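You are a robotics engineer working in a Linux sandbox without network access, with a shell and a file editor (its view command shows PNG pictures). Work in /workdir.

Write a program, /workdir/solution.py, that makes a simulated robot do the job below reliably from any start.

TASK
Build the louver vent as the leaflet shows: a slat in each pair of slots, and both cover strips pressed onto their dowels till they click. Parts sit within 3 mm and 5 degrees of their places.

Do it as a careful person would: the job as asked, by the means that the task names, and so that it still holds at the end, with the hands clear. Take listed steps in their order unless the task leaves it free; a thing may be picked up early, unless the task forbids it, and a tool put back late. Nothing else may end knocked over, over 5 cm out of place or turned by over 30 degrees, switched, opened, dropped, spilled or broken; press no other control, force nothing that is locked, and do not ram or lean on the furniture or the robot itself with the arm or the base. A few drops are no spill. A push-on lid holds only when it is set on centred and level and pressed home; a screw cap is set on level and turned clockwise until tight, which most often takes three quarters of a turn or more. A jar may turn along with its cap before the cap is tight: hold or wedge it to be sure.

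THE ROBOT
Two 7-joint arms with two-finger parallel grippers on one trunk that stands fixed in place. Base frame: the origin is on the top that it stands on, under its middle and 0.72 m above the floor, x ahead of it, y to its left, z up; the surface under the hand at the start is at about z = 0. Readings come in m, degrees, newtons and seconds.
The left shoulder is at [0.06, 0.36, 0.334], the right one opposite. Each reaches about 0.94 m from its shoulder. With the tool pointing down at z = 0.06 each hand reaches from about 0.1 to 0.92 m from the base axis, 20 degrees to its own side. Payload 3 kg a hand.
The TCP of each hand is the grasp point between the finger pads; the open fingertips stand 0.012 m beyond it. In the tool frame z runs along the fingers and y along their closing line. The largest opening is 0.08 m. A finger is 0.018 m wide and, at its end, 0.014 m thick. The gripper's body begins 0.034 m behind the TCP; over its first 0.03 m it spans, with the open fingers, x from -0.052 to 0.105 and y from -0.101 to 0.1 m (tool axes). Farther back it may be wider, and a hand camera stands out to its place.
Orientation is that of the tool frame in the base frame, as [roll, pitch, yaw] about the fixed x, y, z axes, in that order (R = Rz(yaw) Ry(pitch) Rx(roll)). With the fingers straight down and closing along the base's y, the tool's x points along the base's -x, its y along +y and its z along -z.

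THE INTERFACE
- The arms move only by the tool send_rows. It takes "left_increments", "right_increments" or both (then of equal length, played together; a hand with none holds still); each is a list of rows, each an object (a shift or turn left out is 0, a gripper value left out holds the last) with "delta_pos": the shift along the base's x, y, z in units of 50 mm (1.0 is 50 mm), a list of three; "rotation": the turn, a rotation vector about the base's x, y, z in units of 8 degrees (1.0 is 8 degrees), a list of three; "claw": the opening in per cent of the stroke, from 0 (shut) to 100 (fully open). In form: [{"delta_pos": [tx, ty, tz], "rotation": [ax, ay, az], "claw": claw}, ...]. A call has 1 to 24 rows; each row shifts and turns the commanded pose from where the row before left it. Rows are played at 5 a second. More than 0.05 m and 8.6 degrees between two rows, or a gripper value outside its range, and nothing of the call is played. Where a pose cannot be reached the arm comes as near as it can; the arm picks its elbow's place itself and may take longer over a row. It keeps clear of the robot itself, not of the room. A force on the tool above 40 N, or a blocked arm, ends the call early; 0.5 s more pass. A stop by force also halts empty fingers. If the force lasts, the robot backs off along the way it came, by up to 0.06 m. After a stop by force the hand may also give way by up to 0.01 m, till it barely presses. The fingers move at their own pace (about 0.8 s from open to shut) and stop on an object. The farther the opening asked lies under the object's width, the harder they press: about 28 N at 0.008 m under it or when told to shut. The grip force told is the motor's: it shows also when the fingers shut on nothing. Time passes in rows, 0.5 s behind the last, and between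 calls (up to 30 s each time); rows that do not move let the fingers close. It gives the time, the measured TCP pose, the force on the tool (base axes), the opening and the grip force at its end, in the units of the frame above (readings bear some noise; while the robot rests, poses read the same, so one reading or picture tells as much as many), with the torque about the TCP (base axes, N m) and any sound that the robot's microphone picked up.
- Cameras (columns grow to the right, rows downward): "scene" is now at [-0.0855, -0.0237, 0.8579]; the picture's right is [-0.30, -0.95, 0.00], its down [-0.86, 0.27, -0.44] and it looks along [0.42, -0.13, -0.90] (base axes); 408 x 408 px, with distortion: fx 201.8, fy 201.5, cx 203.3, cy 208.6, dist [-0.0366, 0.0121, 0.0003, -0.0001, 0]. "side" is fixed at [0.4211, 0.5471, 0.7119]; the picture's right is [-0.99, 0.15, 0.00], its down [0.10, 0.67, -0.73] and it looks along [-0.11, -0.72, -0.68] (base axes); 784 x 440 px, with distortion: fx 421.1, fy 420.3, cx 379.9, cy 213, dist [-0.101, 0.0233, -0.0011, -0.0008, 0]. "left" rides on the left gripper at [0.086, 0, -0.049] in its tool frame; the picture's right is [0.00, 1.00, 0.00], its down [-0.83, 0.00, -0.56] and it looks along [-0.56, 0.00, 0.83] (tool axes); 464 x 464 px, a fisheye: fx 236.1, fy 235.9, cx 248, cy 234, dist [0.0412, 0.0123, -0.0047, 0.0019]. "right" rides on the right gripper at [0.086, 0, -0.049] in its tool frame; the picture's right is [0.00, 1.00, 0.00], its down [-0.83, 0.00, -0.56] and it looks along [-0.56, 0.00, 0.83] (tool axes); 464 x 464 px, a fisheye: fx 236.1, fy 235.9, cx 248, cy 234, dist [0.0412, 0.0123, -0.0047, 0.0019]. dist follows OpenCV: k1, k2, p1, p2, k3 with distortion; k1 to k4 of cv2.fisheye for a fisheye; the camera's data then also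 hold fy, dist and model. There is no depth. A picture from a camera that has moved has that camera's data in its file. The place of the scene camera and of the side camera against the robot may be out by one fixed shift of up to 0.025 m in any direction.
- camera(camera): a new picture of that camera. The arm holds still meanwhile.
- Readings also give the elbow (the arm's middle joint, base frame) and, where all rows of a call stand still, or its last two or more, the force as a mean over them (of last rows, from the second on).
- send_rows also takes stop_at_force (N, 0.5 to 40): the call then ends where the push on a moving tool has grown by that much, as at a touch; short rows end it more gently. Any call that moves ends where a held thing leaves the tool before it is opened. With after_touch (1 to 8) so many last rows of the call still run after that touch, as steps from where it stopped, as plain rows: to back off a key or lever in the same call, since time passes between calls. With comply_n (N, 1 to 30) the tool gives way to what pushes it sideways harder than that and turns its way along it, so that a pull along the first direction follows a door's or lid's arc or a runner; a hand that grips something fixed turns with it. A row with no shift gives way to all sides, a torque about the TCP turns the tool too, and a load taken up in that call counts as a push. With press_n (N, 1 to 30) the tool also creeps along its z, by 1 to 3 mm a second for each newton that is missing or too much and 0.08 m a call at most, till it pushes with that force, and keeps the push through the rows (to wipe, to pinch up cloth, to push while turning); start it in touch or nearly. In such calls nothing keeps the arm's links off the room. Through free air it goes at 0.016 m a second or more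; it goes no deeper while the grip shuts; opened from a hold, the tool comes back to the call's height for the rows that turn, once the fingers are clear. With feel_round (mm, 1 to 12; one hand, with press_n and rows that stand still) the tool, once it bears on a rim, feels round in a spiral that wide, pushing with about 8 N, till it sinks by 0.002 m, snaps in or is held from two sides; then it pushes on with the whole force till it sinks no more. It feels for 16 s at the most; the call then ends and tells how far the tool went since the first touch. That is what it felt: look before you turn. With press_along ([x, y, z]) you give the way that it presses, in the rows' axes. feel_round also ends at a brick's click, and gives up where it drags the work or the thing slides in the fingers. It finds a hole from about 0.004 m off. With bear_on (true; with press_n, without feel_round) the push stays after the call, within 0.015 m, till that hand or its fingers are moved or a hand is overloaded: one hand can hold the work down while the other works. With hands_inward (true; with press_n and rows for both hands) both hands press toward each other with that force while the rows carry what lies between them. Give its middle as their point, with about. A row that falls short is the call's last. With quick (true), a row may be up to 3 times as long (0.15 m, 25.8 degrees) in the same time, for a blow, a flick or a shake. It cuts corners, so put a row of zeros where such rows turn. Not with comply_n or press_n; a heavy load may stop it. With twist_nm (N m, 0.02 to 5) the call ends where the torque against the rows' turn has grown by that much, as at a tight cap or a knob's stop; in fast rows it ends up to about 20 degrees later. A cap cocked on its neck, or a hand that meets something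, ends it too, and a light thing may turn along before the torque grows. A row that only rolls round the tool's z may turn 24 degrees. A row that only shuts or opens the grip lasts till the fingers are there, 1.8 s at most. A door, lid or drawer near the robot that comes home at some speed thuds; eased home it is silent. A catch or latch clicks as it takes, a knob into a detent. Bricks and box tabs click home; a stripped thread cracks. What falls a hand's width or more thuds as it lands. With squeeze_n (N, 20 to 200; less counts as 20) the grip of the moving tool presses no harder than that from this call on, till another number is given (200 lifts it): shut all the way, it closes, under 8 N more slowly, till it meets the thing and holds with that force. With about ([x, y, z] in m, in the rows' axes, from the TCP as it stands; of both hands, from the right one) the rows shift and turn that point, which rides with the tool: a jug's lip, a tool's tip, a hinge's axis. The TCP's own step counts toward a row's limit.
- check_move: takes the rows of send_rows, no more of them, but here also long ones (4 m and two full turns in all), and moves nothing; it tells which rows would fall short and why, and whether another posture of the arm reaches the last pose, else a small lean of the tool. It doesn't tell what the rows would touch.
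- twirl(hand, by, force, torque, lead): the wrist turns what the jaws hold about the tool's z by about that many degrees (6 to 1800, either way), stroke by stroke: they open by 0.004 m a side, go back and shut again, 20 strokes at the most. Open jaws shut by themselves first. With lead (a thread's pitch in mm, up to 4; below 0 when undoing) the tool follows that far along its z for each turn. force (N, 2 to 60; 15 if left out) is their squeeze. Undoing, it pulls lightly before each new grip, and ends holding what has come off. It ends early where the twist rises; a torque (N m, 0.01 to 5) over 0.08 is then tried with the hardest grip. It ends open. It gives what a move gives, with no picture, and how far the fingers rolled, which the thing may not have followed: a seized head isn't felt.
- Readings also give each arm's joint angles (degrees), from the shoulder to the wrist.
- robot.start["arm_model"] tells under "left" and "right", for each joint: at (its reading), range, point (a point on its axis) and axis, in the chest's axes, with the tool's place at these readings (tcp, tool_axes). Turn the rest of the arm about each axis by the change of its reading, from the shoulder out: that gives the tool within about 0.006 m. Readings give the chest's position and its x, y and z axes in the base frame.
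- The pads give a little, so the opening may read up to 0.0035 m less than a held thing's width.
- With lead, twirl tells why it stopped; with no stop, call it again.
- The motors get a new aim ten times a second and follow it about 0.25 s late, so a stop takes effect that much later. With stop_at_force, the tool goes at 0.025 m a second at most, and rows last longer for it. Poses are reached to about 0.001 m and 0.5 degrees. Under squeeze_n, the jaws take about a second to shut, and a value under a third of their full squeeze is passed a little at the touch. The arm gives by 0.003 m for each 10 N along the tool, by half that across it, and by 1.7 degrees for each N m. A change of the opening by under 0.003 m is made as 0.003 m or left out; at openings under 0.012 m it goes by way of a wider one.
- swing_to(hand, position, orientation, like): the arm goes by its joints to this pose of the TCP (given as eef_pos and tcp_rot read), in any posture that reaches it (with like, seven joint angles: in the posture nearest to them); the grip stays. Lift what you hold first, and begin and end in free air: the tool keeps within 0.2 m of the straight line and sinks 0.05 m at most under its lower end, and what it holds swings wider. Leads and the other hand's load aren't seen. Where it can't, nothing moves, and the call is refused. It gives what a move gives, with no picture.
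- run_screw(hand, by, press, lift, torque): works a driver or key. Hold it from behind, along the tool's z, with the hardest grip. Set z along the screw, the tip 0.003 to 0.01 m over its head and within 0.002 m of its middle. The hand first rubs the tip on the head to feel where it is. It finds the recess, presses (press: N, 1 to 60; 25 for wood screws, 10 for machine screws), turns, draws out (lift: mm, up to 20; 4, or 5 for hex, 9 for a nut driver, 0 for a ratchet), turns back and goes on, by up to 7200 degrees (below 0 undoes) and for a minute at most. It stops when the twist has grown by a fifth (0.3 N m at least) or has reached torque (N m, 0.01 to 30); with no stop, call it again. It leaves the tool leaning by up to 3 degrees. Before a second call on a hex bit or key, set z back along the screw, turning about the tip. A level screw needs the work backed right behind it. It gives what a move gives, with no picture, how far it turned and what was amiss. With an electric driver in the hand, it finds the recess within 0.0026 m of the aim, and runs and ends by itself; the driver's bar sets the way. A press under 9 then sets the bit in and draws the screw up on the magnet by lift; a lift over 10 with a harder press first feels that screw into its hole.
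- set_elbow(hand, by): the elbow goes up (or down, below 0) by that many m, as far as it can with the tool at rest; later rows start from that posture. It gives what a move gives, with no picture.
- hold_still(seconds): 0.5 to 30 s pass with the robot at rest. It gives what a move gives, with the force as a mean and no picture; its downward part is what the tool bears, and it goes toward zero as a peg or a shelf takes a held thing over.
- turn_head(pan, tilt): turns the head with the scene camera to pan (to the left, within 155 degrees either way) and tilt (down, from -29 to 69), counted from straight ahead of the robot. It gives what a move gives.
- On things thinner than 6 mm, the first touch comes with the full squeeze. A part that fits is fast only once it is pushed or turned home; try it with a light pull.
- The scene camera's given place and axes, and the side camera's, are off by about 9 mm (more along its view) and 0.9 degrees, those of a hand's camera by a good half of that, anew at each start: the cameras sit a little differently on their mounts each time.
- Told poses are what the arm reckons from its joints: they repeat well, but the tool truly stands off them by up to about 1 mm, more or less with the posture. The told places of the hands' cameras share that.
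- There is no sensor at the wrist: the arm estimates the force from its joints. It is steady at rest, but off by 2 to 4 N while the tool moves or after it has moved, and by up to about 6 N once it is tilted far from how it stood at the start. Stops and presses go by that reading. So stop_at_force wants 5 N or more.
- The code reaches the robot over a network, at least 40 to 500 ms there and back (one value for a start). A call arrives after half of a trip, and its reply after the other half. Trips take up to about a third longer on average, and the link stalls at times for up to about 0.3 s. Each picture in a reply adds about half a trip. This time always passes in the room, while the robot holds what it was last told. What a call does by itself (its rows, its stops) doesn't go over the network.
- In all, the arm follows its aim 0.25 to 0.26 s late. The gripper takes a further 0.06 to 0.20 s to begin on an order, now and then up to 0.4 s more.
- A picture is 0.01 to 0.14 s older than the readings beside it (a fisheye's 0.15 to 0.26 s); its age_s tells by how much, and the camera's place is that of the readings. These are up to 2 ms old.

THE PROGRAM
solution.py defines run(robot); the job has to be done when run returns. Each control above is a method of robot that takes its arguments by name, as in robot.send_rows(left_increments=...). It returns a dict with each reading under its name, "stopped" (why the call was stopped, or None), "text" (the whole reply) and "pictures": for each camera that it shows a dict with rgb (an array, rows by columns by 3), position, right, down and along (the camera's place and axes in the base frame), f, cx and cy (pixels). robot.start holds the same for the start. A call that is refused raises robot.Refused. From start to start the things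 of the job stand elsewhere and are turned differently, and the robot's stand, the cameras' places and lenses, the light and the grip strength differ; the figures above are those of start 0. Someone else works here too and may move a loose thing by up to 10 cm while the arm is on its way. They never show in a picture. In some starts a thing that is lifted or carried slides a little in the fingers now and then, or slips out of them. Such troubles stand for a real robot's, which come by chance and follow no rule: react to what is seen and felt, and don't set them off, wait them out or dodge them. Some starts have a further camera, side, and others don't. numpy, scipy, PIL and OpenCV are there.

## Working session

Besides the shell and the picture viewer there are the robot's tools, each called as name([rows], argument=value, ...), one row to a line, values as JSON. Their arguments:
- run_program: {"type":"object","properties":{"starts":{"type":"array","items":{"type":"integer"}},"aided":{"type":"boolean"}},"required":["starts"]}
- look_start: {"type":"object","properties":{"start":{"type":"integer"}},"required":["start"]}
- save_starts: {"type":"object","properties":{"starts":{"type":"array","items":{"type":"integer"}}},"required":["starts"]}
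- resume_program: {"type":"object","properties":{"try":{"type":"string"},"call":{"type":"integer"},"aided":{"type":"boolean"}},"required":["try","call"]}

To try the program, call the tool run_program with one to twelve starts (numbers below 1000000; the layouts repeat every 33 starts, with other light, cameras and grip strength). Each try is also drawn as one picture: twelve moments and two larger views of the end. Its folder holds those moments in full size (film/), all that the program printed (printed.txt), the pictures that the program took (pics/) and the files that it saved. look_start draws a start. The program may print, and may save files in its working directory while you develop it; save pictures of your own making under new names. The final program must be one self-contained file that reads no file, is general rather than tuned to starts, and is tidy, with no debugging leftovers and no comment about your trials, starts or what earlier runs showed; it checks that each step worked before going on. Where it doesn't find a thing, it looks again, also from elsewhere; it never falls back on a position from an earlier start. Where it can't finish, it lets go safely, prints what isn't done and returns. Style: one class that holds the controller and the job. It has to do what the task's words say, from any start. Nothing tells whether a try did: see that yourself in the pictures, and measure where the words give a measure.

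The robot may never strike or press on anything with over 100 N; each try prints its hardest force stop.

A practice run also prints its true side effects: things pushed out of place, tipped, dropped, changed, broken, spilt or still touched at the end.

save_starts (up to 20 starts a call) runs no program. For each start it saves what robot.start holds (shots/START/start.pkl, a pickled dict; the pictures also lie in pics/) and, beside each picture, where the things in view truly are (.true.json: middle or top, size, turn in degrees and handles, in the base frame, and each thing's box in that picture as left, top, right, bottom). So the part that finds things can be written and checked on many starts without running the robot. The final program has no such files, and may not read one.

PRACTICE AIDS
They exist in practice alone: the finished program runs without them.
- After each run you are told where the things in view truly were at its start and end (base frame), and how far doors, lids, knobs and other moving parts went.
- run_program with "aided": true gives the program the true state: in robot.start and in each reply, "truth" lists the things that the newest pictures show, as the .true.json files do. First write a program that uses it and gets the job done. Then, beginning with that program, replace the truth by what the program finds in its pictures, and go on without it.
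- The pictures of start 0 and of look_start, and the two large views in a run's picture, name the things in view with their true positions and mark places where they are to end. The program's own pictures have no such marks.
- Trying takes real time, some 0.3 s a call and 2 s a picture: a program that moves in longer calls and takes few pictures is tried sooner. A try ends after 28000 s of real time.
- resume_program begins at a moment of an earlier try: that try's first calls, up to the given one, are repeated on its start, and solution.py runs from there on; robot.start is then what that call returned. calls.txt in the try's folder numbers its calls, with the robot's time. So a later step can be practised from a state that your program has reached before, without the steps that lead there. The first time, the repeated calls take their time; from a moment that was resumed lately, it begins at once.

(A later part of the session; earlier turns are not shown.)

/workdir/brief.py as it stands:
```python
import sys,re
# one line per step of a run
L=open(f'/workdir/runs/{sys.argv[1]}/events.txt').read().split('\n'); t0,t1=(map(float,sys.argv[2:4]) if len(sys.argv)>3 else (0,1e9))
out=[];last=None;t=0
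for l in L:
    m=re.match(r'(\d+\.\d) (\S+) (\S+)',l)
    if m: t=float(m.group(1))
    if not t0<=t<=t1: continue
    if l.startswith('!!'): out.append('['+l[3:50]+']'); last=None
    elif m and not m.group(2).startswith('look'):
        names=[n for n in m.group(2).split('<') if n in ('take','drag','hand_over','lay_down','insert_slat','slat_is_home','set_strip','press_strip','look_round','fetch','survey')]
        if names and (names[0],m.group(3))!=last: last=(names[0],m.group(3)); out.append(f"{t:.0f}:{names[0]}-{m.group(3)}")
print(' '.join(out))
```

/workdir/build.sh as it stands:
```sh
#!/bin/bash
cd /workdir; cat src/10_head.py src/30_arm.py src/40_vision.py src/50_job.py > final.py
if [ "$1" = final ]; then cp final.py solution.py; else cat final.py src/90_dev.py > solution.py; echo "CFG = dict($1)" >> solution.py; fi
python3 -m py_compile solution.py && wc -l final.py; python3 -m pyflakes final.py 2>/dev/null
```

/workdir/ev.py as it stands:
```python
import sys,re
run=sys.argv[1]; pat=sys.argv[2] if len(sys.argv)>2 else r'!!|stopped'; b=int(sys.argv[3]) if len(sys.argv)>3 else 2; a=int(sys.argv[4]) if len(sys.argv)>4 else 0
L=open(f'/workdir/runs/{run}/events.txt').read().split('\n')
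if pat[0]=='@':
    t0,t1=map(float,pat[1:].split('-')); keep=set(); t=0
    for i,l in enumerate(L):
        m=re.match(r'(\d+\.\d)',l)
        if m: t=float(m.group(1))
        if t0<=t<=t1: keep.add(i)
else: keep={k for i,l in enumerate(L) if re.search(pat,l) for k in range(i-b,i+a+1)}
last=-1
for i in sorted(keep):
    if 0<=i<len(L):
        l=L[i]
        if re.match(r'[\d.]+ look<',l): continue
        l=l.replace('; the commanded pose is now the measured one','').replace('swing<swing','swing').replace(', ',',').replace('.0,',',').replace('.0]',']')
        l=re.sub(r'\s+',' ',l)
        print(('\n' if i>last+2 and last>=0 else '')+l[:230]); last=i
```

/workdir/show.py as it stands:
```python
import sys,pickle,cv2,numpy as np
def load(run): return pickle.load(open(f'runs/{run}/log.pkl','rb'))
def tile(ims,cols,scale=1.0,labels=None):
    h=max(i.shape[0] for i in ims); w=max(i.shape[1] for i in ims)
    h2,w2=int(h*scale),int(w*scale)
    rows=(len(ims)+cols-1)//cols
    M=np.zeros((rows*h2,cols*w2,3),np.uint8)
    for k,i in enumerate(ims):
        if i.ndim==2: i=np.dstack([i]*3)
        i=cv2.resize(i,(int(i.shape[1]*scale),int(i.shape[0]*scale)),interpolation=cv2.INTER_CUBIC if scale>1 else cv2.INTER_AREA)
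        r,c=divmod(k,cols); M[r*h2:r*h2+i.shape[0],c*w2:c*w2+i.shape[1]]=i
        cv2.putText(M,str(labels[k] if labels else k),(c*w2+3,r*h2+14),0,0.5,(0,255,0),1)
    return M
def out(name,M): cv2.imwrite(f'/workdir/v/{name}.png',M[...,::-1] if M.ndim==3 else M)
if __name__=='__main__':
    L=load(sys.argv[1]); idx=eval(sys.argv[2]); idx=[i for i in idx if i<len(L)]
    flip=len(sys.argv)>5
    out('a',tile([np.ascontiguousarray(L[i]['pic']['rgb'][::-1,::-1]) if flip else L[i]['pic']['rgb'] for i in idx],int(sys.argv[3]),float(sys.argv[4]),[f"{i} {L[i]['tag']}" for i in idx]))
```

```bash
cd /workdir && sed -n 1,340p src/50_job.py
```

```text
    # ---------------------------------------------------------------- knowing the bench

    def survey(self):
        """Pictures of the whole bench from both raised hands."""
        for hand in HANDS * 2:
            self.park(hand)
        return [self.look(hand) for hand in HANDS]

    def second_look(self, hand):
        """A picture of the bench from over its middle."""
        self.travel(hand, shift(0.36, self.arm[hand].shoulder[1] / 4, 0.42) @ DOWN @ turn("y", 20))
        return self.look(hand)

    def find_frame(self, views):
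        for hand in (None, *HANDS):
            if hand:
                views = [self.second_look(hand)]
            for _, place in self.search(views, (0.35, 0, 0.025), 0.5, 0.005, range(0, 180, 4), self.frame_score, 0.45, (0.3, 0.2)):
                self.frame = at_height(place, 0)
                return
        raise GiveUp("the frame was not found")

    def calibrate(self, hand):
        """Measures the frame, and how the camera sits on the hand, from several sides."""
        ahead = shift(*self.frame[:3, 3]) @ turn("z", heading(self.away()))
        side, views = np.sign(self.arm[hand].shoulder[1]), []
        for x, y, z, yaw, roll in ((0, 0, 0.24, 0, 0), (0, 0.05, 0.14, -40, 0), (0, -0.05, 0.14, 40, 0), (0, 0.07, 0.125, 0, -25)):
            pose = ahead @ shift(x, side * y, z) @ turn("z", side * yaw + self.chance.uniform(-5, 5)) @ turn("x", side * roll) @ DOWN @ turn("y", 10)
            if self.strain(hand, pose) < math.inf and self.travel(hand, pose):
                views.append(self.look(hand))
        angles, mount = heading(self.frame[:, 0]) + np.arange(-6, 7), self.mount[hand]
        found = views and self.search(views[:1], carry(self.frame, (0, 0, 0.025)), 0.05, 0.002, angles, self.frame_score, 0.3, (0.3, 0.2))
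        if found:
            fit = max((self.align(views, mount, at_height(found[0][1], 0) @ turn("z", flip)) for flip in (0, 180)), key=lambda f: f.met)
            self.mount[hand] = fit.mount if fit.met > 0.72 else mount
            if fit.met > 0.72:
                self.frame = self.frames[hand] = fit.pose

    def align(self, views, mount, place):
        """Fits the frame from a rough place, and the camera's mount along with it."""
        hand, edges = views[0].hand, self.frame_edges()
        self.mount[hand] = mount
        sight = carry(place, (0, 0, FRAME_TOP)) - self.camera(views[0])[:3, 3]
        starts = [shift(*(0.004 * self.away() - depth * sight / sight[2])) @ place for depth in np.arange(-0.02, 0.031, 0.005)]
        fit = max((self.fit(views[:1], edges, PALE, start, (0.004, 0.004, 0.004, 0.7, 0.7, 1)) for start in starts), key=lambda f: f.met)
        self.mount[hand] = inv(views[0].tool) @ raised(self.camera(views[0]), -fit.pose[2, 3])
        for doubt in (0.003, 0.001):
            level = shift(*fit.pose[:2, 3]) @ turn("z", heading(fit.pose[:, 0]))
            fit = self.fit(views, edges, PALE, level, (doubt, doubt, 0.0001, 0.02, 0.02, 100 * doubt), (doubt, 170 * doubt))
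            fit.mount = self.mount[hand] = self.mount[hand] @ fit.mount
        return fit

    def outline_bench(self, views):
        size, cell, centre = 201, 0.01, np.array([0.35, 0.0, 0.0])
        red = (self.overhead(views, centre, size, cell)[..., 0] > 0.6).astype(np.uint8)
        patches = cv2.findContours(cv2.morphologyEx(red, cv2.MORPH_OPEN, np.ones((3, 3))), cv2.RETR_EXTERNAL, cv2.CHAIN_APPROX_NONE)[0]
        points = np.concatenate([patch for patch in patches if cv2.contourArea(patch) > 100])
        self.bench = ((cv2.convexHull(points) - (size - 1) / 2) * cell + centre[:2]).astype(np.float32)

    def on_bench(self, pose):
        """Whether a place is on the bench, and neither on the frame nor on the leaflet behind it."""
        x, y = (pose[:3, 3] - self.frame[:3, 3]) @ np.column_stack([self.frame[:3, 0], self.away()])
        taken = abs(x) < 0.2 and abs(y) < 0.13 or abs(x) < 0.35 and y > 0.14
        return not taken and cv2.pointPolygonTest(self.bench, tuple(pose[:2, 3]), True) > 0.02

    def list_slats(self, views):
        stands = self.search(views, (0.35, 0, 0.035), 0.7, 0.008, range(0, 180, 15), self.stand_score, 0.15, (0.14, 0.14))
        self.slats = []
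        for stand in [stand for _, stand in stands if self.on_bench(stand)][:2]:
            centre = at_height(stand, SLAT_TOP)[:3, 3]
            for _, place in self.search(views, centre, 0.15, 0.0015, range(0, 180, 3), self.slat_score, 0.42, (0.13, 0.025)):
                if self.on_bench(place) and all(apart(place, known)[0] > 0.025 for known in self.slats):
                    self.slats.append(place @ DOWN)
        self.grooves = self.grooves or list(self.slats)

    def list_strips(self, views):
        found = self.search(views, (0.3, 0, STRIP[2]), 0.7, 0.004, range(0, 180, 2), self.strip_score, 0.7, (0.3, 0.024))
        self.strips = [place @ DOWN for _, place in found if self.on_bench(place)][:2 - len(self.covers)]

    def search_again(self, parts, lister):
        """Lists parts anew if none is known, from the raised hands and then from over the middle."""
        for hand in (None, *HANDS):
            if not parts():
                lister([self.second_look(hand)] if hand else self.survey())
        return bool(parts())

    def solids(self):
        """All that is known to stand on the bench, as boxes (pose, size)."""
        top, ahead = raised(self.frame, FRAME_TOP) @ DOWN, shift(*self.frame[:3, 3]) @ turn("z", heading(self.away()))
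        (x_out, y_out), (x_in, y_in) = FRAME_OUT, FRAME_IN
        boxes = [(ahead @ shift(0.14) @ turn("y", 20), (0, 0.7, 0.28))]
        for s in (-1, 1):
            boxes += [(top @ shift(0, s * (y_in + y_out) / 2), (2 * x_out, y_out - y_in, FRAME_TOP)),
                      (top @ shift(s * (x_in + x_out) / 2), (x_out - x_in, 2 * y_in, FRAME_TOP)),
                      (top @ shift(0, s * (y_out + 0.012), 0.016), (2 * x_out + 0.048, 0.024, 0.02)),
                      (top @ shift(s * (x_out + 0.012), 0, 0.016), (0.024, 2 * y_out, 0.02))]
            boxes += [(top @ shift(x, s * DOWEL_Y, FRAME_TOP - DOWEL_TOP), (0.006, 0.006, 0.011)) for x in (-DOWEL_X, DOWEL_X)]
        boxes += [(at_height(groove, z), (0.1, width, z)) for groove in self.grooves for width, z in ((0.04, 0.012), (0.018, 0.024))]
        return boxes + [(slat, SLAT) for slat in self.slats + self.slats_in()] + [(strip, STRIP) for strip in self.strips + self.covers]

    def obstacles(self, centre, spared=None):
        """Points of the bench and of what stands on it near a centre, but for one part."""
        boxes = [(shift(*centre[:2]), (0.3, 0.3, 0)), *self.solids()]
        points = np.concatenate([block(pose, size) for pose, size in boxes if pose is not spared])
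        return points[np.linalg.norm(points - centre, axis=1) < 0.26]

    @staticmethod
    def clearance(tool, size, points):
        """The least gap between the points and the hand, as that comes in along its z and shuts on a part."""
        x, y, z = carry(inv(tool), points).T
        boxes = [(-0.034, 0.034, -1, 0.101, -0.034), (-0.052, 0.105, -1, 0.03, -0.034)]
        boxes += [(-0.009, 0.009, 0.58 * size[1], OPENING[size] / 2 + thickness, reach)
                  for thickness, reach in ((0.0145, FINGERTIP - 0.005), (0.022, -0.006), (0.029, -0.016))]
        return min(np.max([left - x, x - right, inner - np.abs(y), np.abs(y) - outer, z - reach], axis=0).min()
                   for left, right, inner, outer, reach in boxes)

    # ---------------------------------------------------------------- taking a part

    def choose(self, parts, size, places):
        """The easiest way to bring one of the parts to its place: which hand, and where on the part it grips."""
        options, best = [], SimpleNamespace(cost=math.inf)
        for part in parts:
            points = None if size == SLAT else self.obstacles(part[:3, 3], part)
            for (rank, grip), flip in itertools.product(GRIPS[size], (0, 180)):
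                grasp = part @ turn("z", flip) @ inv(grip)
                gap = math.inf if points is None else self.clearance(grasp, size, points)
                for hand in self.frames if gap > -0.001 else ():
                    misses = [apart(pose, grasp) for tried, pose in self.barred if tried == hand]
                    effort = rank + 400 * max(0.003 - gap, 0) + 0.2 * (hand in self.parked)
                    effort += 2 * sum(distance < 0.006 and rotation < 5 for distance, rotation in misses)
                    options += [SimpleNamespace(cost=effort + extra + np.dot(apart(grasp @ grip, place), (2, 1 / 150)),
                                                hand=hand, part=part, size=size, grip=grip, grasp=grasp, place=place)
                                for extra, place in places(hand, grip, part)]
        for option in sorted(options, key=lambda item: item.cost):
            for pose in (option.grasp, option.place @ inv(option.grip)):
                if option.cost < best.cost:
                    option.cost += self.strain(option.hand, pose, at_height(pose, max(pose[2, 3], SWING)))
            if option.cost < best.cost:
                best = option
        return best if best.cost < math.inf else None

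    def holds(self, hand, size):
        return abs(self.opening(hand) - size[1] + 0.001) < 0.003

    def fetch(self, plan, locate):
        """Goes over the planned part, measures it and takes it; tells whether it is held."""
        hand, size, back = plan.hand, plan.size, -plan.part[:3, 2]
        self.grip(hand, OPENING[size])
        if self.travel(hand, shift(*HOVER[size] * back) @ plan.grasp):
            part = locate(self.look(hand), plan.grasp @ plan.grip)
            if part is None:
                return False
            plan.grasp, plan.rest = part @ inv(plan.grip), part if size == SLAT else self.shelf(size, plan.grip, plan.place)
            if self.take(hand, plan.grasp, size, back):
                return True
        self.barred.append((hand, plan.grasp))
        return False

    def take(self, hand, grasp, size, back):
        """Comes down on a part, shuts the fingers and lifts it; lets go again if it is not held."""
        if not self.move(hand, shift(*HOVER[size] * back) @ grasp, shift(*0.025 * back) @ grasp, step=0.02):
            return False
        self.settle(hand, shift(*0.021 * back) @ grasp, 0.001)
        self.move(hand, shift(*-0.021 * back) @ self.aim[hand], step=0.005, stop_at_force=10)
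        if apart(self.tool(hand), grasp)[0] < 0.0055:
            self.grip(hand, 0)
            if self.holds(hand, size):
                self.move(hand, shift(*0.02 * back) @ self.aim[hand], step=0.01)
                return True
            self.grip(hand, OPENING[size])
        self.move(hand, shift(*0.03 * back) @ self.aim[hand], step=0.015)
        return False

    def measure_held(self, view, size, grip):
        """How a part sits in the fingers; it may have slid, and swung down if it is held off its middle."""
        def measure(pose):
            for doubt in ((0.002, 0.0005, 0.003, 0.3, 0.7 + 50 * abs(grip[0, 3]), 0.4), (0.001, 0.0003, 0.002, 0.2, 0.7, 0.2)):
                edges, channel = (self.strip_edges(), LIGHT) if size == STRIP else (self.near_outline(view, pose, size), BROWN)
                fit = self.fit([view], edges, channel, pose, doubt)
                pose = fit.pose
            return fit

        fit = measure(view.tool @ grip)
        if fit.met < 0.7:
            pitches = (0, -5, 5) if size == SLAT else np.array([0, 6, 12, 20]) * -np.sign(grip[0, 3])
            slides = itertools.product(pitches, (0, -0.007, 0.007), (0, 0.005, -0.005))
            fit = max((measure(view.tool @ turn("y", pitch) @ grip @ shift(x, 0, z)) for pitch, x, z in slides), key=lambda f: f.met)
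        return fit

    def measure_frame(self, view):
        for cover in self.covers:
            self.hide_part(view, cover, STRIP)
        fit = self.fit([view], self.frame_edges(), PALE, self.frames[view.hand], (0.0015, 0.0015, 0.001, 0.25, 0.25, 0.3))
        return fit.pose if fit.met > 0.5 else self.frames[view.hand]

    def hide_part(self, view, pose, size):
        cuts = np.linspace(-size[0] / 2, size[0] / 2, 13)
        for ends in zip(cuts, cuts[1:]):
            self.hide(view, carry(pose, list(itertools.product(ends, (-size[1] / 2, size[1] / 2), (0, size[2])))))

    def present(self, plan, stage):
        """Shows the held part at stage(grip) until a picture confirms how it sits in the fingers; gives that picture."""
        for _ in range(4):
            view = self.holds(plan.hand, plan.size) and self.look(plan.hand)
            if not self.holds(plan.hand, plan.size):
                break
            fit, before = self.measure_held(view, plan.size, plan.grip), plan.grip
            if fit.met > 0.35:
                plan.grip = inv(view.tool) @ fit.pose
                distance, rotation = apart(plan.grip, before)
                if distance < 0.006 and rotation < 3:
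                    self.hide_part(view, fit.pose, plan.size)
                    return view
            self.move(plan.hand, stage(plan.grip) @ shift(0, *self.chance.uniform(-0.003, 0, 2)) @ inv(plan.grip), step=0.01)
        return None

    def shelf(self, size, grip, like):
        """Where a strip or a flat slat can be laid down on the frame, headed about like a given pose."""
        place = shift(*-0.0875 * (size == FLAT) * self.away()) @ raised(self.frame, FRAME_TOP + size[2])
        roll = math.degrees(math.atan2(-grip[1, 2], grip[1, 1]))
        return place @ turn("z", 180 * (like[:3, 0] @ place[:3, 0] > 0)) @ DOWN @ turn("x", roll)

    def lay_down(self, plan):
        """Lays a part that is still held down to be taken anew, and notes where to look for it."""
        hand = plan.hand
        if self.opening(hand) > 0.003:
            self.bring(plan, raised(plan.rest, 0.025))
        if self.opening(hand) > 0.003:
            self.move(hand, at_height(self.aim[hand], FINGERTIP), step=0.004, stop_at_force=7)
            self.grip(hand, OPENING[plan.size])
        self.lost = self.tool(hand) @ plan.grip

    # ---------------------------------------------------------------- a part that has got away

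    def look_round(self, centre):
        """Pictures of a place from above and from three sides."""
        ahead, views = shift(*centre[:2]) @ turn("z", heading(self.away())), []
        beyond = max((centre - self.frame[:3, 3]) @ self.away(), 0)
        poses = [ahead @ shift(0.06 - beyond + x, y, z) @ DOWN @ turn("y", 20)
                 for x, y, z in ((0, 0, 0.22), (0, 0.11, 0.16), (-0.09, 0, 0.16), (0, -0.11, 0.16))]
        hand = min(self.frames, key=lambda h: sum(min(self.strain(h, pose), 3) for pose in poses) + (h in self.parked))
        self.withdraw(hand)
        self.grip(hand, 0.08)
        for pose in poses:
            if self.strain(hand, pose) < math.inf and self.travel(hand, pose):
                views.append(self.look(hand))
        return views

    @staticmethod
    def as_flat(slat):
        """The pose of a slat by one of its faces instead of by its upper edge."""
        return slat @ shift(0, SLAT[1] / 2, SLAT[2] / 2) @ turn("x", 90)

    @staticmethod
    def coincide(size, a, b, reach):
        """Whether two poses of a lying part are parallel and within a reach along its length, width and height."""
        offset = inv(a @ shift(z=size[2] / 2)) @ b @ shift(z=size[2] / 2)
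        return (np.abs(offset[:3, 3]) < reach).all() and abs(offset[0, 0]) > 0.99

    def berths(self):
        """The empty slots and grooves that a slat may fall into."""
        grooves = [groove for groove in self.grooves if all(apart(groove, slat)[0] > 0.02 for slat in self.slats)]
        return [self.home(self.frame, slot) for slot in self.empty] + grooves

    def berth_of(self, flat):
        """The index of the berth that a slat at this pose stands in, or None."""
        for index, berth in enumerate(map(self.as_flat, self.berths())):
            reach = (0.006, 0.009, 0.004) if index < len(self.empty) else (0.02, 0.009, 0.009)
            if self.coincide(FLAT, berth, flat, reach) and abs(berth[:3, 2] @ flat[:3, 2]) > 0.95:
                return index
        return None

    def accounted_for(self, size, pose):
        """Whether a part at this pose is one that waits where it is known to or is in its place already."""
        if size == STRIP:
            return any(self.coincide(STRIP, strip, pose, (0.06, 0.012, 0.008)) for strip in self.covers + self.strips)
        return any(self.coincide(FLAT, self.as_flat(slat), pose, (0.04, 0.013, 0.011)) for slat in self.slats + self.slats_in())

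    def buried(self, size, pose):
        """Whether a part at this pose would pass through other things."""
        core = block(pose @ shift(z=size[2] / 2), (size[0], size[1] - size[2], 0))
        inside = [(np.abs(carry(inv(box @ shift(z=extent[2] / 2)), core)) < np.divide(extent, 2) - 0.001).all(axis=1)
                  for box, extent in self.solids()]
        return np.any(inside, axis=0).mean() > 0.095

    @staticmethod
    def levelled(size, pose):
        """A pose that is nearly flat on the bench or on the frame, made exactly so."""
        x, y, z = carry(pose, (0, 0, size[2] / 2))
        for floor in (0, FRAME_TOP):
            if abs(z - floor - size[2] / 2) < 0.003 and pose[2, 2] < -0.97 and abs(pose[2, 0]) < 0.05:
                return shift(x, y, floor + size[2]) @ turn("z", heading(pose[:, 0])) @ turn("x", 180)
        return pose

    def attempts(self, size, pose):
        return sum(self.coincide(size, tried, pose, (0.01, 0.01, 0.01)) for tried in self.tried)

    def merit(self, size, likeness, pose):
        """How far a pose is believed to be that of the missing part."""
        if size == FLAT and self.berth_of(pose) is not None:
            return likeness * 1.25
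        if self.accounted_for(size, pose) or self.buried(size, pose):
            return 0
        return likeness - 0.05 * self.attempts(size, pose)

    def find_stray(self, size, expected):
        """The pose of a slat or strip that lies astray near an expected one, or None."""
        centre, seeds = expected[:3, 3], [expected]
        views, score = self.look_round(centre), functools.partial(self.lying_score, size)
        if len(views) > 1:
            for view, z in itertools.product(views[::2], (0.008, 0.028, 0.048)):
                found = self.search([view], (*centre[:2], z), 0.17, 0.002, range(0, 180, 3), score, 0.1, (0.85 * size[0], 0.008))
                seeds += [place @ DOWN for _, place in found[:5]]
            seeds += [self.as_flat(berth) for berth in self.berths() if size == FLAT and apart(berth, expected)[0] < 0.22]
            fits = [self.climb(views, size, seed) for seed in seeds]
            merit, pose = max(((self.merit(size, *fit), fit[1]) for fit in fits), key=lambda item: item[0])
            if merit > 0.25:
                return self.levelled(size, pose)
        self.searched.append(centre)
        return None

    def suspect_place(self, size):
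        """The likeliest place on the whole bench for a missing part, among those not searched yet."""
        score = functools.partial(self.lying_score, size)
        for _, place in self.search(self.survey(), (0.35, 0, 0.02), 0.7, 0.005, range(0, 180, 5), score, 0.05, (0.1, 0.1)):
            centre = place[:3, 3]
            in_front = (centre - self.frame[:3, 3]) @ self.away() < 0.16 and cv2.pointPolygonTest(self.bench, tuple(centre[:2]), False) > 0
            if in_front and all(np.linalg.norm((centre - other)[:2]) > 0.06 for other in self.searched):
                return place @ DOWN
        raise GiveUp("a part is missing")

    def drag(self, size, pose):
        """Draws a part that the fingers cannot get round into the open, under the shut fingertips; gives its new pose."""
        spot = shift(*pose[:3, 3]) @ turn("z", heading(pose[:, 0])) @ DOWN
        points = self.obstacles(pose[:3, 3])
        points = points[points[:, 2] > 0.003]

        def crowding(way):
            local = [np.abs(carry(inv(shift(*share * way) @ spot), points)[:, :2]) for share in (0.3, 0.6, 1)]
```

```bash
cd /workdir && sed -n 341,700p src/50_job.py; cat src/90_dev.py; cat ed.py
```

```text
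            return sum((near < (size[0] / 2 + 0.003, size[1] / 2 + 0.02)).all(axis=1).sum() for near in local)

        way = min((carry(turn("z", angle), 0.045 * spot[:3, 1]) for angle in range(0, 360, 30)), key=crowding)
        plan = self.choose([spot], SPOT, lambda *_: [(0, shift(*way) @ spot @ turn("z", flip)) for flip in (0, 180)])
        if plan is None:
            return pose
        self.grip(plan.hand, 0)
        if self.travel(plan.hand, raised(plan.grasp, 0.02)):
            self.move(plan.hand, raised(plan.grasp, -0.01), step=0.003, stop_at_force=6)
            self.bear(plan.hand, self.rows(spot, [shift(*way) @ spot], 0.004, 1), 6)
            self.lift_off(plan.hand)
        return shift(*way) @ pose

    def locate_stray(self, size, view, expected):
        fit = self.fit([view], self.outline(view, expected, size), BROWN if size == FLAT else LIGHT, expected, (0.001, 0.001, 0.0002, 0.1, 0.1, 0.5))
        return fit.pose if fit.met > 0.4 else expected

    def fetch_stray(self, size, stray, places):
        """Picks a stray part up, or drags it if that cannot be done or has just failed; gives the plan for it, or None."""
        plan = self.choose([stray], size, places) if self.attempts(size, stray) % 2 == 0 else None
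        self.tried.append(stray)
        if plan and self.fetch(plan, functools.partial(self.locate_stray, size)):
            self.lost, self.tried = None, []
            return plan
        self.lost = stray if plan else self.drag(size, stray)
        return None

    @staticmethod
    def can_offer(grip):
        """Whether a flat slat is held squarely and near the camera's end, which leaves room for the other hand."""
        return grip[0, 3] < -0.04 and grip[1, 1] > 0.99 and grip[0, 0] > 0.99

    def flat_places(self, _, grip, flat):
        """A flat slat can be laid on the frame for a better grip, which is spared if the other hand can take it."""
        return [(2.5 * (not self.can_offer(grip)), self.shelf(FLAT, grip, flat @ turn("z", flip))) for flip in (0, 180)]

    def hand_over(self, plan):
        """Passes a slat that is held by its edges to the other hand, which takes it by its faces; gives the new plan."""
        giver, taker, side = plan.hand, self.other(plan.hand), np.sign(self.arm[plan.hand].shoulder[1])
        x, y, _ = self.frame[:3, 3] - 0.03 * self.away()
        meeting = shift(x, np.clip(y, -0.07, 0.07), 0.17) @ turn("z", -15 * side) @ turn("x", -45 * side) @ DOWN
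        if not self.can_offer(plan.grip) or not self.bring(plan, meeting) or not self.present(plan, lambda _: meeting):
            return None
        flat, grip = self.tool(giver) @ plan.grip @ shift(z=FLAT[2] / 2), GRIPS[SLAT][3][1]
        along, down = flat[:3, 0], -np.sign(flat[2, 1]) * flat[:3, 1]
        grasp = rigid([along, np.cross(down, along), down], flat[:3, 3] - SLAT[2] / 2 * down) @ inv(grip)
        self.grip(taker, OPENING[SLAT])
        if self.swing(taker, shift(*-0.11 * down) @ grasp):
            if self.move(taker, shift(*-0.03 * down) @ grasp) and self.move(taker, grasp, step=0.005, stop_at_force=8):
                self.grip(taker, 0)
            if self.holds(taker, SLAT):
                self.grip(giver, 0.056)
                self.move(giver, self.aim[giver] @ shift(z=-0.03), self.aim[giver] @ shift(z=-0.11))
                _, place = min(self.slat_places(taker, grip, None), key=lambda item: item[0] + self.strain(taker, item[1] @ inv(grip)))
                self.travel(taker, at_height(place @ inv(grip), 0.15))
                return SimpleNamespace(hand=taker, size=SLAT, grip=grip, place=place, rest=self.berths()[-1])
            self.grip(taker, OPENING[SLAT])
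            self.move(taker, shift(*-0.11 * down) @ grasp)
        self.travel(giver, at_height(plan.rest @ inv(plan.grip), 0.15))
        return None

    def recover_slat(self):
        """Picks up the slat that got away, or brings it nearer to that; gives the plan for it, or None."""
        flat, self.lost = self.find_stray(FLAT, self.lost), None
        berth = None if flat is None else self.berth_of(flat)
        if berth is not None and berth < len(self.empty):
            self.empty.pop(berth)
        elif flat is None or berth is not None:
            self.slats = []
        elif plan := self.fetch_stray(FLAT, flat, self.flat_places):
            if passed := self.hand_over(plan):
                return passed
            self.lay_down(plan)
        return None

    # ---------------------------------------------------------------- the slats

    @staticmethod
    def home(frame, slot):
        return frame @ shift(HOME_X - slot * SLOT_PITCH, 0, HOME_Z) @ turn("y", 45) @ turn("z", 90) @ DOWN @ shift(z=-SLAT[2] / 2)

    def slats_in(self):
        return [self.home(self.frame, slot) for slot in range(SLOTS) if slot not in self.empty]

    def mouth(self, frame, tilt, side):
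        """A slat that leans by tilt, with its lower edge just inside the mouths of the next pair of slots."""
        edge = frame @ shift(FIRST_MOUTH - self.empty[0] * SLOT_PITCH - 0.0039, 0, FRAME_TOP - 0.0047)
        return edge @ turn("y", tilt) @ turn("z", 90 * side) @ DOWN @ shift(z=-SLAT[2])

    def lean(self, grip, side, taken=None):
        """The most that a slat can lean at its slots before the hand's body nears the frame or a standing slat."""
        tops = [carry(slat, np.linspace((-0.08, 0, 0), (0.08, 0, 0), 9)) for slat in self.slats if slat is not taken]
        for tilt in range(32, 14, -1):
            tool = self.mouth(self.frame, tilt, side) @ inv(grip)
            x, y, z = carry(inv(tool), np.reshape(tops, (-1, 3))).T
            struck = ((np.abs(x - 0.025) < 0.085) & (np.abs(y) < 0.106) & (z < -0.028)).any()
            if carry(tool, BODY_POINTS)[:, 2].min() > FRAME_TOP + 0.003 and not struck:
                break
        return tilt

    def slat_places(self, _, grip, slat):
        tilts = {side: self.lean(grip, side, slat) for side in (-1, 1)}
        return [(max(30 - tilt, 0) / 8, self.mouth(self.frame, tilt, side)) for side, tilt in tilts.items()]

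    def locate_slat(self, view, expected):
        """The standing slat at an expected place, measured; if it is not there, the list of slats is dropped."""
        angles = heading(expected[:, 0]) + np.arange(-9, 10, 1.5)
        for _, place in self.search([view], expected[:3, 3], 0.02, 0.001, angles, self.slat_score, 0.6, (0.13, 0.025)):
            poses, doubt = [place @ turn("x", 180) @ shift(x) for x in (0, -0.007, 0.007)], (0.002, 0.001, 0.0002, 0.05, 0.05, 1)
            fit = max((self.fit([view], self.outline(view, pose, SLAT), WOOD, pose, doubt) for pose in poses), key=lambda f: f.met)
            if fit.met > 0.35:
                return shift(*fit.pose[:2, 3], SLAT_TOP) @ turn("z", heading(fit.pose[:, 0])) @ turn("x", 180)
        self.slats = []
        return None

    def fetch_slat(self):
        """Takes a slat from a stand; gives the plan for it, or None."""
        if not self.search_again(lambda: self.slats, self.list_slats):
            self.lost = self.suspect_place(FLAT)
        elif (plan := self.choose(self.slats, SLAT, self.slat_places)) is None:
            self.slats = []
        elif self.fetch(plan, self.locate_slat):
            self.slats = [slat for slat in self.slats if slat is not plan.part]
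            return plan
        return None

    def slat_stage(self, hand, side, grip):
        """Where a slat is looked at: above its slots, with its near end in front of the plain top of the rail."""
        eye = carry(inv(grip), self.mount[hand][:3, 3])
        behind = max(eye[0] + (SLAT[0] / 2 - eye[0]) * (SLAT[2] + 0.02 - eye[2]) / (z - eye[2]) for z in (0, SLAT[2]))
        mouth = self.mouth(self.frame, self.lean(grip, side), side)
        return shift(*-0.012 * self.frame[:3, 0]) @ mouth @ shift(np.clip(behind, 0.075, 0.096) - behind, 0, -0.027)

    def insert_slat(self, plan):
        """Sets the held slat's edge into the mouths and lets it slide home; tells whether it was let go there."""
        hand, side = plan.hand, np.sign(plan.place[:3, 0] @ -self.frame[:3, 1])
        stage = functools.partial(self.slat_stage, hand, side)
        goal = stage(plan.grip)
        origin, end = (carry(inv(self.frame), pose[:3, 3])[0] for pose in (self.aim[hand], goal))
        entry = shift(*(math.copysign(0.21, origin) - end) * self.frame[:3, 0]) @ goal
        path = [entry, goal] if abs(origin) > 0.21 and self.strain(hand, entry @ inv(plan.grip)) < math.inf else [goal]
        if not self.bring(plan, *path):
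            return False
        for _ in range(4):
            view = self.present(plan, stage)
            if view is None:
                break
            mouth = self.mouth(self.measure_frame(view), self.lean(plan.grip, side), side)
            self.settle(hand, mouth @ shift(z=-0.012) @ inv(plan.grip))
            inward, above = mouth[:3, 2], self.aim[hand]
            if self.holds(hand, SLAT) and self.move(hand, shift(*0.014 * inward) @ above, step=0.004) and self.entered(plan):
                self.grip(hand, 0.012)
                self.send(hand, [{}])
                self.move(hand, shift(*-0.01 * inward) @ above, step=0.01)
                return True
            self.move(hand, shift(*-0.01 * inward) @ above, stage(plan.grip) @ inv(plan.grip), step=0.01)
        return False

    def entered(self, plan):
        """Whether both ends went in: a slat with one end on a rail has been turned in the fingers."""
        view = self.look(plan.hand)
        held = view.tool @ plan.grip
        edges = self.outline(view, held, SLAT)
        fit = self.fit([view], edges[edges[:, 2, 0] >= 0], BROWN, held, (0.0001, 0.0003, 0.001, 0.2, 3, 0.2))
        return apart(self.tool(plan.hand), self.aim[plan.hand])[0] < 0.003 and (fit.met < 0.3 or apart(fit.pose, held)[1] < 2.5)

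    def slat_height(self, view, slot):
        """How far up its slots a slat stands, or None if they hold none."""
        home, lifts = self.home(self.measure_frame(view), slot), np.arange(-0.001, 0.009, 0.00025)
        face = self.project(view, carry(home, np.linspace((-0.055, 0.003, 0.016), (0.055, 0.003, 0.016), 20)))[None]
        if np.mean(self.sample(view.red, face) > 0.5) > 0.2:
            return None
        poses = np.array([home @ shift(z=-lift) for lift in lifts])
        edges = np.array(self.edge((-0.06, -0.003, CHAMFER), (0.06, -0.003, CHAMFER), 30, (0, 1, 0)))
        halves = self.contrast(view, poses, edges, 1.2).reshape(len(lifts), 2, -1).mean(axis=2)
        return lifts[halves.argmax(axis=0)].max() if halves.max(axis=0).min() > 0.25 else None

    def slat_is_home(self, hand):
        """Looks down on the newest slat, and pushes it along its slots if it has stopped short."""
        slot, tilted = self.empty[0], self.aim[hand]
        over = shift(*-0.04 * self.frame[:3, 0]) @ at_height(tilted, SWING)
        for _ in range(3):
            self.move(hand, raised(self.aim[hand], 0.02), over)
            height = self.slat_height(self.look(hand), slot)
            if height is None or height < 0.0015:
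                break
            top = self.home(self.frames[hand], slot)
            push = rigid([tilted[:3, 0] * (1, 1, 0), tilted[:3, 1] * (1, 1, 0), (0, 0, -1)], (*top[:2, 3], FRAME_TOP + FINGERTIP))
            self.grip(hand, 0)
            if self.strain(hand, push) < math.inf and self.move(hand, raised(push, 0.04), shift(*-0.014 * top[:3, 2]) @ push):
                self.move(hand, push, step=0.003, stop_at_force=10)
        if height is None:
            self.lost = self.as_flat(self.home(self.frame, slot))
        return height is not None

    def build_slats(self):
        for _ in range(SLOTS + 30):
            plan = self.fetch_slat() if self.lost is None else self.recover_slat()
            if plan and not self.insert_slat(plan):
                self.lay_down(plan)
            elif plan and self.slat_is_home(plan.hand):
                self.empty.pop(0)
            if not self.empty:
                return
        raise GiveUp("a slat would not go in")

    # ---------------------------------------------------------------- the cover strips

    @staticmethod
    def seat(frame, rail, flip):
        return frame @ shift(0, rail * DOWEL_Y, FRAME_TOP + STRIP[2]) @ turn("z", flip) @ DOWN

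    def locate_strip(self, view, expected):
        """The strip on the bench at an expected place, measured; if it is not there, the list of strips is dropped."""
        angles = heading(expected[:, 0]) + np.arange(-6, 7)
        for _, place in self.search([view], expected[:3, 3], 0.025, 0.002, angles, self.strip_score, 0.3, (0.3, 0.024)):
            fit = self.fit([view], self.strip_edges(), LIGHT, place @ turn("x", 180), (0.004, 0.002, 0.0005, 0.1, 0.1, 1))
            if fit.met > 0.45:
                return shift(*fit.pose[:2, 3], STRIP[2]) @ turn("z", heading(fit.pose[:, 0])) @ turn("x", 180)
        self.strips = []
        return None

    def strip_places(self, rail, *_):
        return [(0, self.seat(self.frame, rail, flip)) for flip in (0, 180)]

    def fetch_strip(self, rail):
        """Takes a strip from the bench; gives the plan for it, or None."""
        if not self.search_again(lambda: self.strips, self.list_strips):
            self.lost = self.suspect_place(STRIP)
        elif (plan := self.choose(self.strips, STRIP, functools.partial(self.strip_places, rail))) is None:
            self.lost = self.drag(STRIP, self.strips.pop(0))
        elif self.fetch(plan, self.locate_strip):
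            self.strips = [strip for strip in self.strips if strip is not plan.part]
            return plan
        return None

    def recover_strip(self, rail):
        """Picks up the strip that got away, or brings it nearer to that; gives the plan for it, or None."""
        strip, self.lost = self.find_stray(STRIP, self.lost), None
        if strip is None:
            self.strips = []
            return None
        return self.fetch_stray(STRIP, strip, functools.partial(self.strip_places, rail))

    def set_strip(self, plan, rail):
        """Lowers the held strip over both dowels, feeling for them if need be, and lets it go; gives its seat, or None."""
        hand, flip = plan.hand, 180 * (plan.place[:3, 0] @ self.frame[:3, 0] > 0)
        stage, self.heard = shift(*-0.052 * rail * self.frame[:3, 1]) @ raised(plan.place, 0.022), ""
        for _ in range(3):
            view = self.bring(plan, stage) and self.present(plan, lambda _: stage)
            if not view:
                break
            seat = self.seat(self.measure_frame(view), rail, flip)
            tool = seat @ inv(plan.grip)
            self.move(hand, raised(tool, 0.022), step=0.015)
            self.settle(hand, raised(tool, 0.015), 0.0003)
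            if self.holds(hand, STRIP):
                self.move(hand, raised(self.aim[hand], -0.0155), step=0.003, stop_at_force=10)
            for _ in range(2):
                if self.holds(hand, STRIP) and self.tool(hand)[2, 3] > tool[2, 3] + 0.003:
                    self.bear(hand, [{}] * 5, 8, feel_round=3)
            if not self.holds(hand, STRIP):
                break
            if self.tool(hand)[2, 3] < tool[2, 3] + 0.003:
                self.grip(hand, OPENING[STRIP])
                self.lift_off(hand)
                return seat
            self.lift_off(hand)
        return None

    def press_strip(self, hand, seat):
        """Presses a strip down with shut fingertips until it clicks."""
        self.grip(hand, 0)
        for along in (0, 0.1, -0.1, 0):
            touch = seat @ shift(along, 0, -FINGERTIP)
            self.move(hand, raised(touch, 0.015), raised(touch, 0.002), step=0.02)
            self.bear(hand, [{}] * 16, 29)
            self.lift_off(hand)
            if "snap" in self.heard or "click" in self.heard:
                return True
        self.lost = seat
        return False

    def build_strips(self):
        far = round(self.away() @ self.frame[:3, 1])
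        for rail in (far, -far):
            for _ in range(10):
                plan = self.fetch_strip(rail) if self.lost is None else self.recover_strip(rail)
                seat = plan and self.set_strip(plan, rail)
                if plan and seat is None:
                    self.lay_down(plan)
                elif plan and self.press_strip(plan.hand, seat):
                    self.covers.append(seat)
                    break
            else:
                raise GiveUp("a cover strip would not go on")

    # ---------------------------------------------------------------- the job

    def run(self):
        try:
            views = self.survey()
            self.find_frame(views)
            for hand in HANDS * 3:
                if hand not in self.frames:
                    self.calibrate(hand)
            if not self.frames:
                raise GiveUp("the frame could not be measured")
            self.outline_bench(views)
            self.list_slats(views)
            self.list_strips(views)
            self.build_slats()
            self.build_strips()
        except GiveUp as reason:
            print(f"Not finished, {reason}: {len(self.empty)} slats and {2 - len(self.covers)} cover strips are not in place.")
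        for hand in HANDS:
            self.park(hand)


def run(robot):
    LouverJob(robot).run()


# ======================= DEV ONLY =======================
def run(robot):
    import pickle, traceback, sys, random
    log, events, trail, flags = [], [], [], []
    rnd = random.Random(str(robot.start['pictures']['left']['rgb'][::50, ::50].sum()) + str(CFG.get('seed')))
    class Dev(LouverJob):
        fuse = None; drops = 0; offset = 0
        def look(self, hand):
            self.send(hand, [{}])
            r = self.robot.camera(camera=hand)
            tag = sys._getframe(1).f_code.co_name
            tag = sys._getframe(2).f_code.co_name if tag == '<listcomp>' else tag
            log.append(dict(tag=tag, hand=hand, pic=r['pictures'][hand], tool=self.tool(hand), truth=r.get('truth'), opening=self.opening(hand),
                            state={k: v for k, v in self.state.items() if k not in ('pictures', 'truth', 'arm_model')}, mount=self.mount[hand].copy(),
                            frame=self.frames.get(hand), fits=[],
                            world={k: list(getattr(self, k)) for k in ('empty', 'slats', 'strips', 'grooves', 'covers')}, lost=self.lost))
            events.append(f"{self.state['clock']:.1f} look#{len(log)-1} {tag} {hand}")
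            return self.develop(hand, r['pictures'][hand], self.tool(hand), self.opening(hand))
        def fit(self, views, edges, channel, pose, doubt, mount_doubt=(0, 0)):
            f = super().fit(views, edges, channel, pose, doubt, mount_doubt)
            log[-1]['fits'].append((edges.astype(np.float32), pose, f.pose, f.met))
            d = inv(pose) @ f.pose
            if len(log[-1]['fits']) < 4: events.append(f"      fit n={len(edges)} met={f.met:.2f} {np.round(d[:3,3]*1e3,1)} {np.round(Rotation.from_matrix(d[:3,:3]).as_rotvec(degrees=True),1)}")
            return f
        def note(self, r):
            super().note(r)
            fr = sys._getframe(1); names = []
            while fr and len(names) < 4:
                if fr.f_code.co_name not in ('send', 'note', 'wrapped') and fr.f_code.co_name not in names: names.append(fr.f_code.co_name)
                fr = fr.f_back
            extra = [l[:200] for l in r['text'].split('\n') if l.startswith(('heard', 'stopped')) or 'felt' in l or 'first touch' in l or 'short' in l or 'out of reach' in l]
            h = self.last
            events.append(f"{r['clock']:.1f} {'<'.join(names[:3])} {h[0]} {np.round(np.array(r[h+'_eef_pos'])*1e3,1).tolist()} {r[h+'_tcp_rot']} F={r[h+'_contact_force']} o={r[h+'_opening']} q={np.round(r[h+'_joint angles']).astype(int).tolist()} {extra or ''}")
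            if 'left the tool' in str(r['stopped']): flag('SLIP')
            if 'passed its limit' in str(r['stopped']): flag('HIT ' + '<'.join(names[:3]))
            if r.get('truth'): trail.append((r['clock'], r['truth']))
        def send(self, hand, rows, **o):
            self.last = hand
            if self.state['clock'] > CFG.get('limit', 1500): CFG['limit'] = 1e9; raise GiveUp('time')
            if self.fuse is not None and any('delta_pos' in r for r in rows):
                if len(rows) > self.fuse:
                    rows = [dict(r) for r in rows[:self.fuse + 3]]; rows[self.fuse]['claw'] = (self.opening(hand) + 0.02) / 0.0008
                    self.fuse = None; self.drops += 1
                    super().send(hand, rows, **o); events.append('!! forced drop')
                    super().send(hand, [{}, {}, {'claw': 0}]); self.state['stopped'] = 'forced'
                    return
                self.fuse -= len(rows)
            super().send(hand, rows, **o)
        def swing(self, hand, pose):
            self.last = hand; refusal.clear(); ok = super().swing(hand, pose)
            if not ok: flag(f"swing failed {hand} {np.round(pose[:3,3],3)}"); events.append(f'!! {refusal}')
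            return ok
        def insert_slat(self, plan):
            fresh = hasattr(plan, 'part')
            if fresh and rnd.random() < CFG.get('slat', 0): self.fuse = rnd.randrange(0, CFG.get('span', 22))
            self.offset = rnd.choice((-0.004, 0.004)) if rnd.random() < CFG.get('miss', 0) else 0
            try: return super().insert_slat(plan)
            finally: self.fuse = None
        def entered(self, plan):
            events.append(f"      entered: short {np.round(between(self.tool(plan.hand), self.aim[plan.hand])[0] * 1e3, 1)}")
            return super().entered(plan)
        def measure_frame(self, view):
            f = super().measure_frame(view); off, self.offset = self.offset, 0
            if np.ndim(off) == 0: off = shift(y=off)
            if np.abs(off - np.eye(4)).max() > 0: events.append(f'!! forced miss {off[:2, 3] * 1e3} {heading(off[:, 0]):.2f}')
            return f @ off
        def set_strip(self, plan, rail):
            if rnd.random() < CFG.get('strip', 0): self.fuse = rnd.randrange(0, 20)
            if CFG.get('smiss'): a = rnd.uniform(0, 6.28); self.offset = shift(0.002 * math.cos(a), 0.002 * math.sin(a)) @ turn('z', rnd.uniform(-.5, .5))
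            try: return super().set_strip(plan, rail)
            finally: self.fuse = None
        def climb(self, views, size, pose):
            r = super().climb(views, size, pose); log[-1].setdefault('climbs', []).append((pose, *r)); return r
        def find_stray(self, size, centre):
            p = super().find_stray(size, centre); log[-1]['stray'] = (size, centre, p)
            flag(f"stray#{len(log)-1}" + (' none' if p is None else ''), p is None); return p
        def drag(self, size, pose): flag('drag'); return super().drag(size, pose)
    def flag(text, show=True):
        events.append('!! ' + text)
        if show: flags.append(f"{job.state['clock']:.0f}s {text}")
    def watch(name, bad):
        f = getattr(Dev, name)
        def wrapped(self, *a, **k):
            r = f(self, *a, **k)
            if bad(r): flag(name + ' x')
            return r
        setattr(Dev, name, wrapped)
    for name in ('take', 'entered', 'slat_is_home', 'press_strip', 'travel', 'sweep'): watch(name, lambda r: not r)
    for name in ('locate_slat', 'locate_strip', 'hand_over'): watch(name, lambda r: r is None)
    class Spy:
        def __getattr__(self, name):
            f = getattr(robot, name)
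            if name not in ('swing_to', 'send_rows'): return f
            def call(**k):
                try: return f(**k)
                except robot.Refused as e:
                    refusal.append(str(e)[:300])
                    if name == 'send_rows': flag('REFUSED ' + str(e)[:100])
                    raise
            return call
    refusal = []
    job = Dev(Spy())
    if CFG.get('skip'):
        job.empty = []; job.build_slats = lambda: None
    try: job.run()
    except Exception: traceback.print_exc(file=sys.stdout)
    if log: log[0]['start'] = robot.start; log[0]['trail'] = trail
    pickle.dump(log, open('log.pkl', 'wb')); open('events.txt', 'w').write('\n'.join(events) + '\n')
    print('empty', job.empty, 'covers', len(job.covers), 'forced', job.drops, '; '.join(flags[:8]))
def sub(f,a,b):
    s=open(f).read()
    if s.count(a)!=1: print('!! SUB FAILED',f,s.count(a),a[:70]); return
    open(f,'w').write(s.replace(a,b))
def cut(f,a,b,new):
    s=open(f).read()
    if s.count(a)!=1 or b not in s[s.index(a):]: print('!! CUT FAILED',f,s.count(a),a[:70]); return
    i=s.index(a); k=s.index(b,i); open(f,'w').write(s[:i]+new+s[k:])
H,A,V,J,D=['/workdir/src/'+n+'.py' for n in ('10_head','30_arm','40_vision','50_job','90_dev')]
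```

```bash
cd /workdir && ./build.sh 'skip=1,limit=500' && cat dev.py brief.py ev.py | head -120
```

```text
1295 final.py
```

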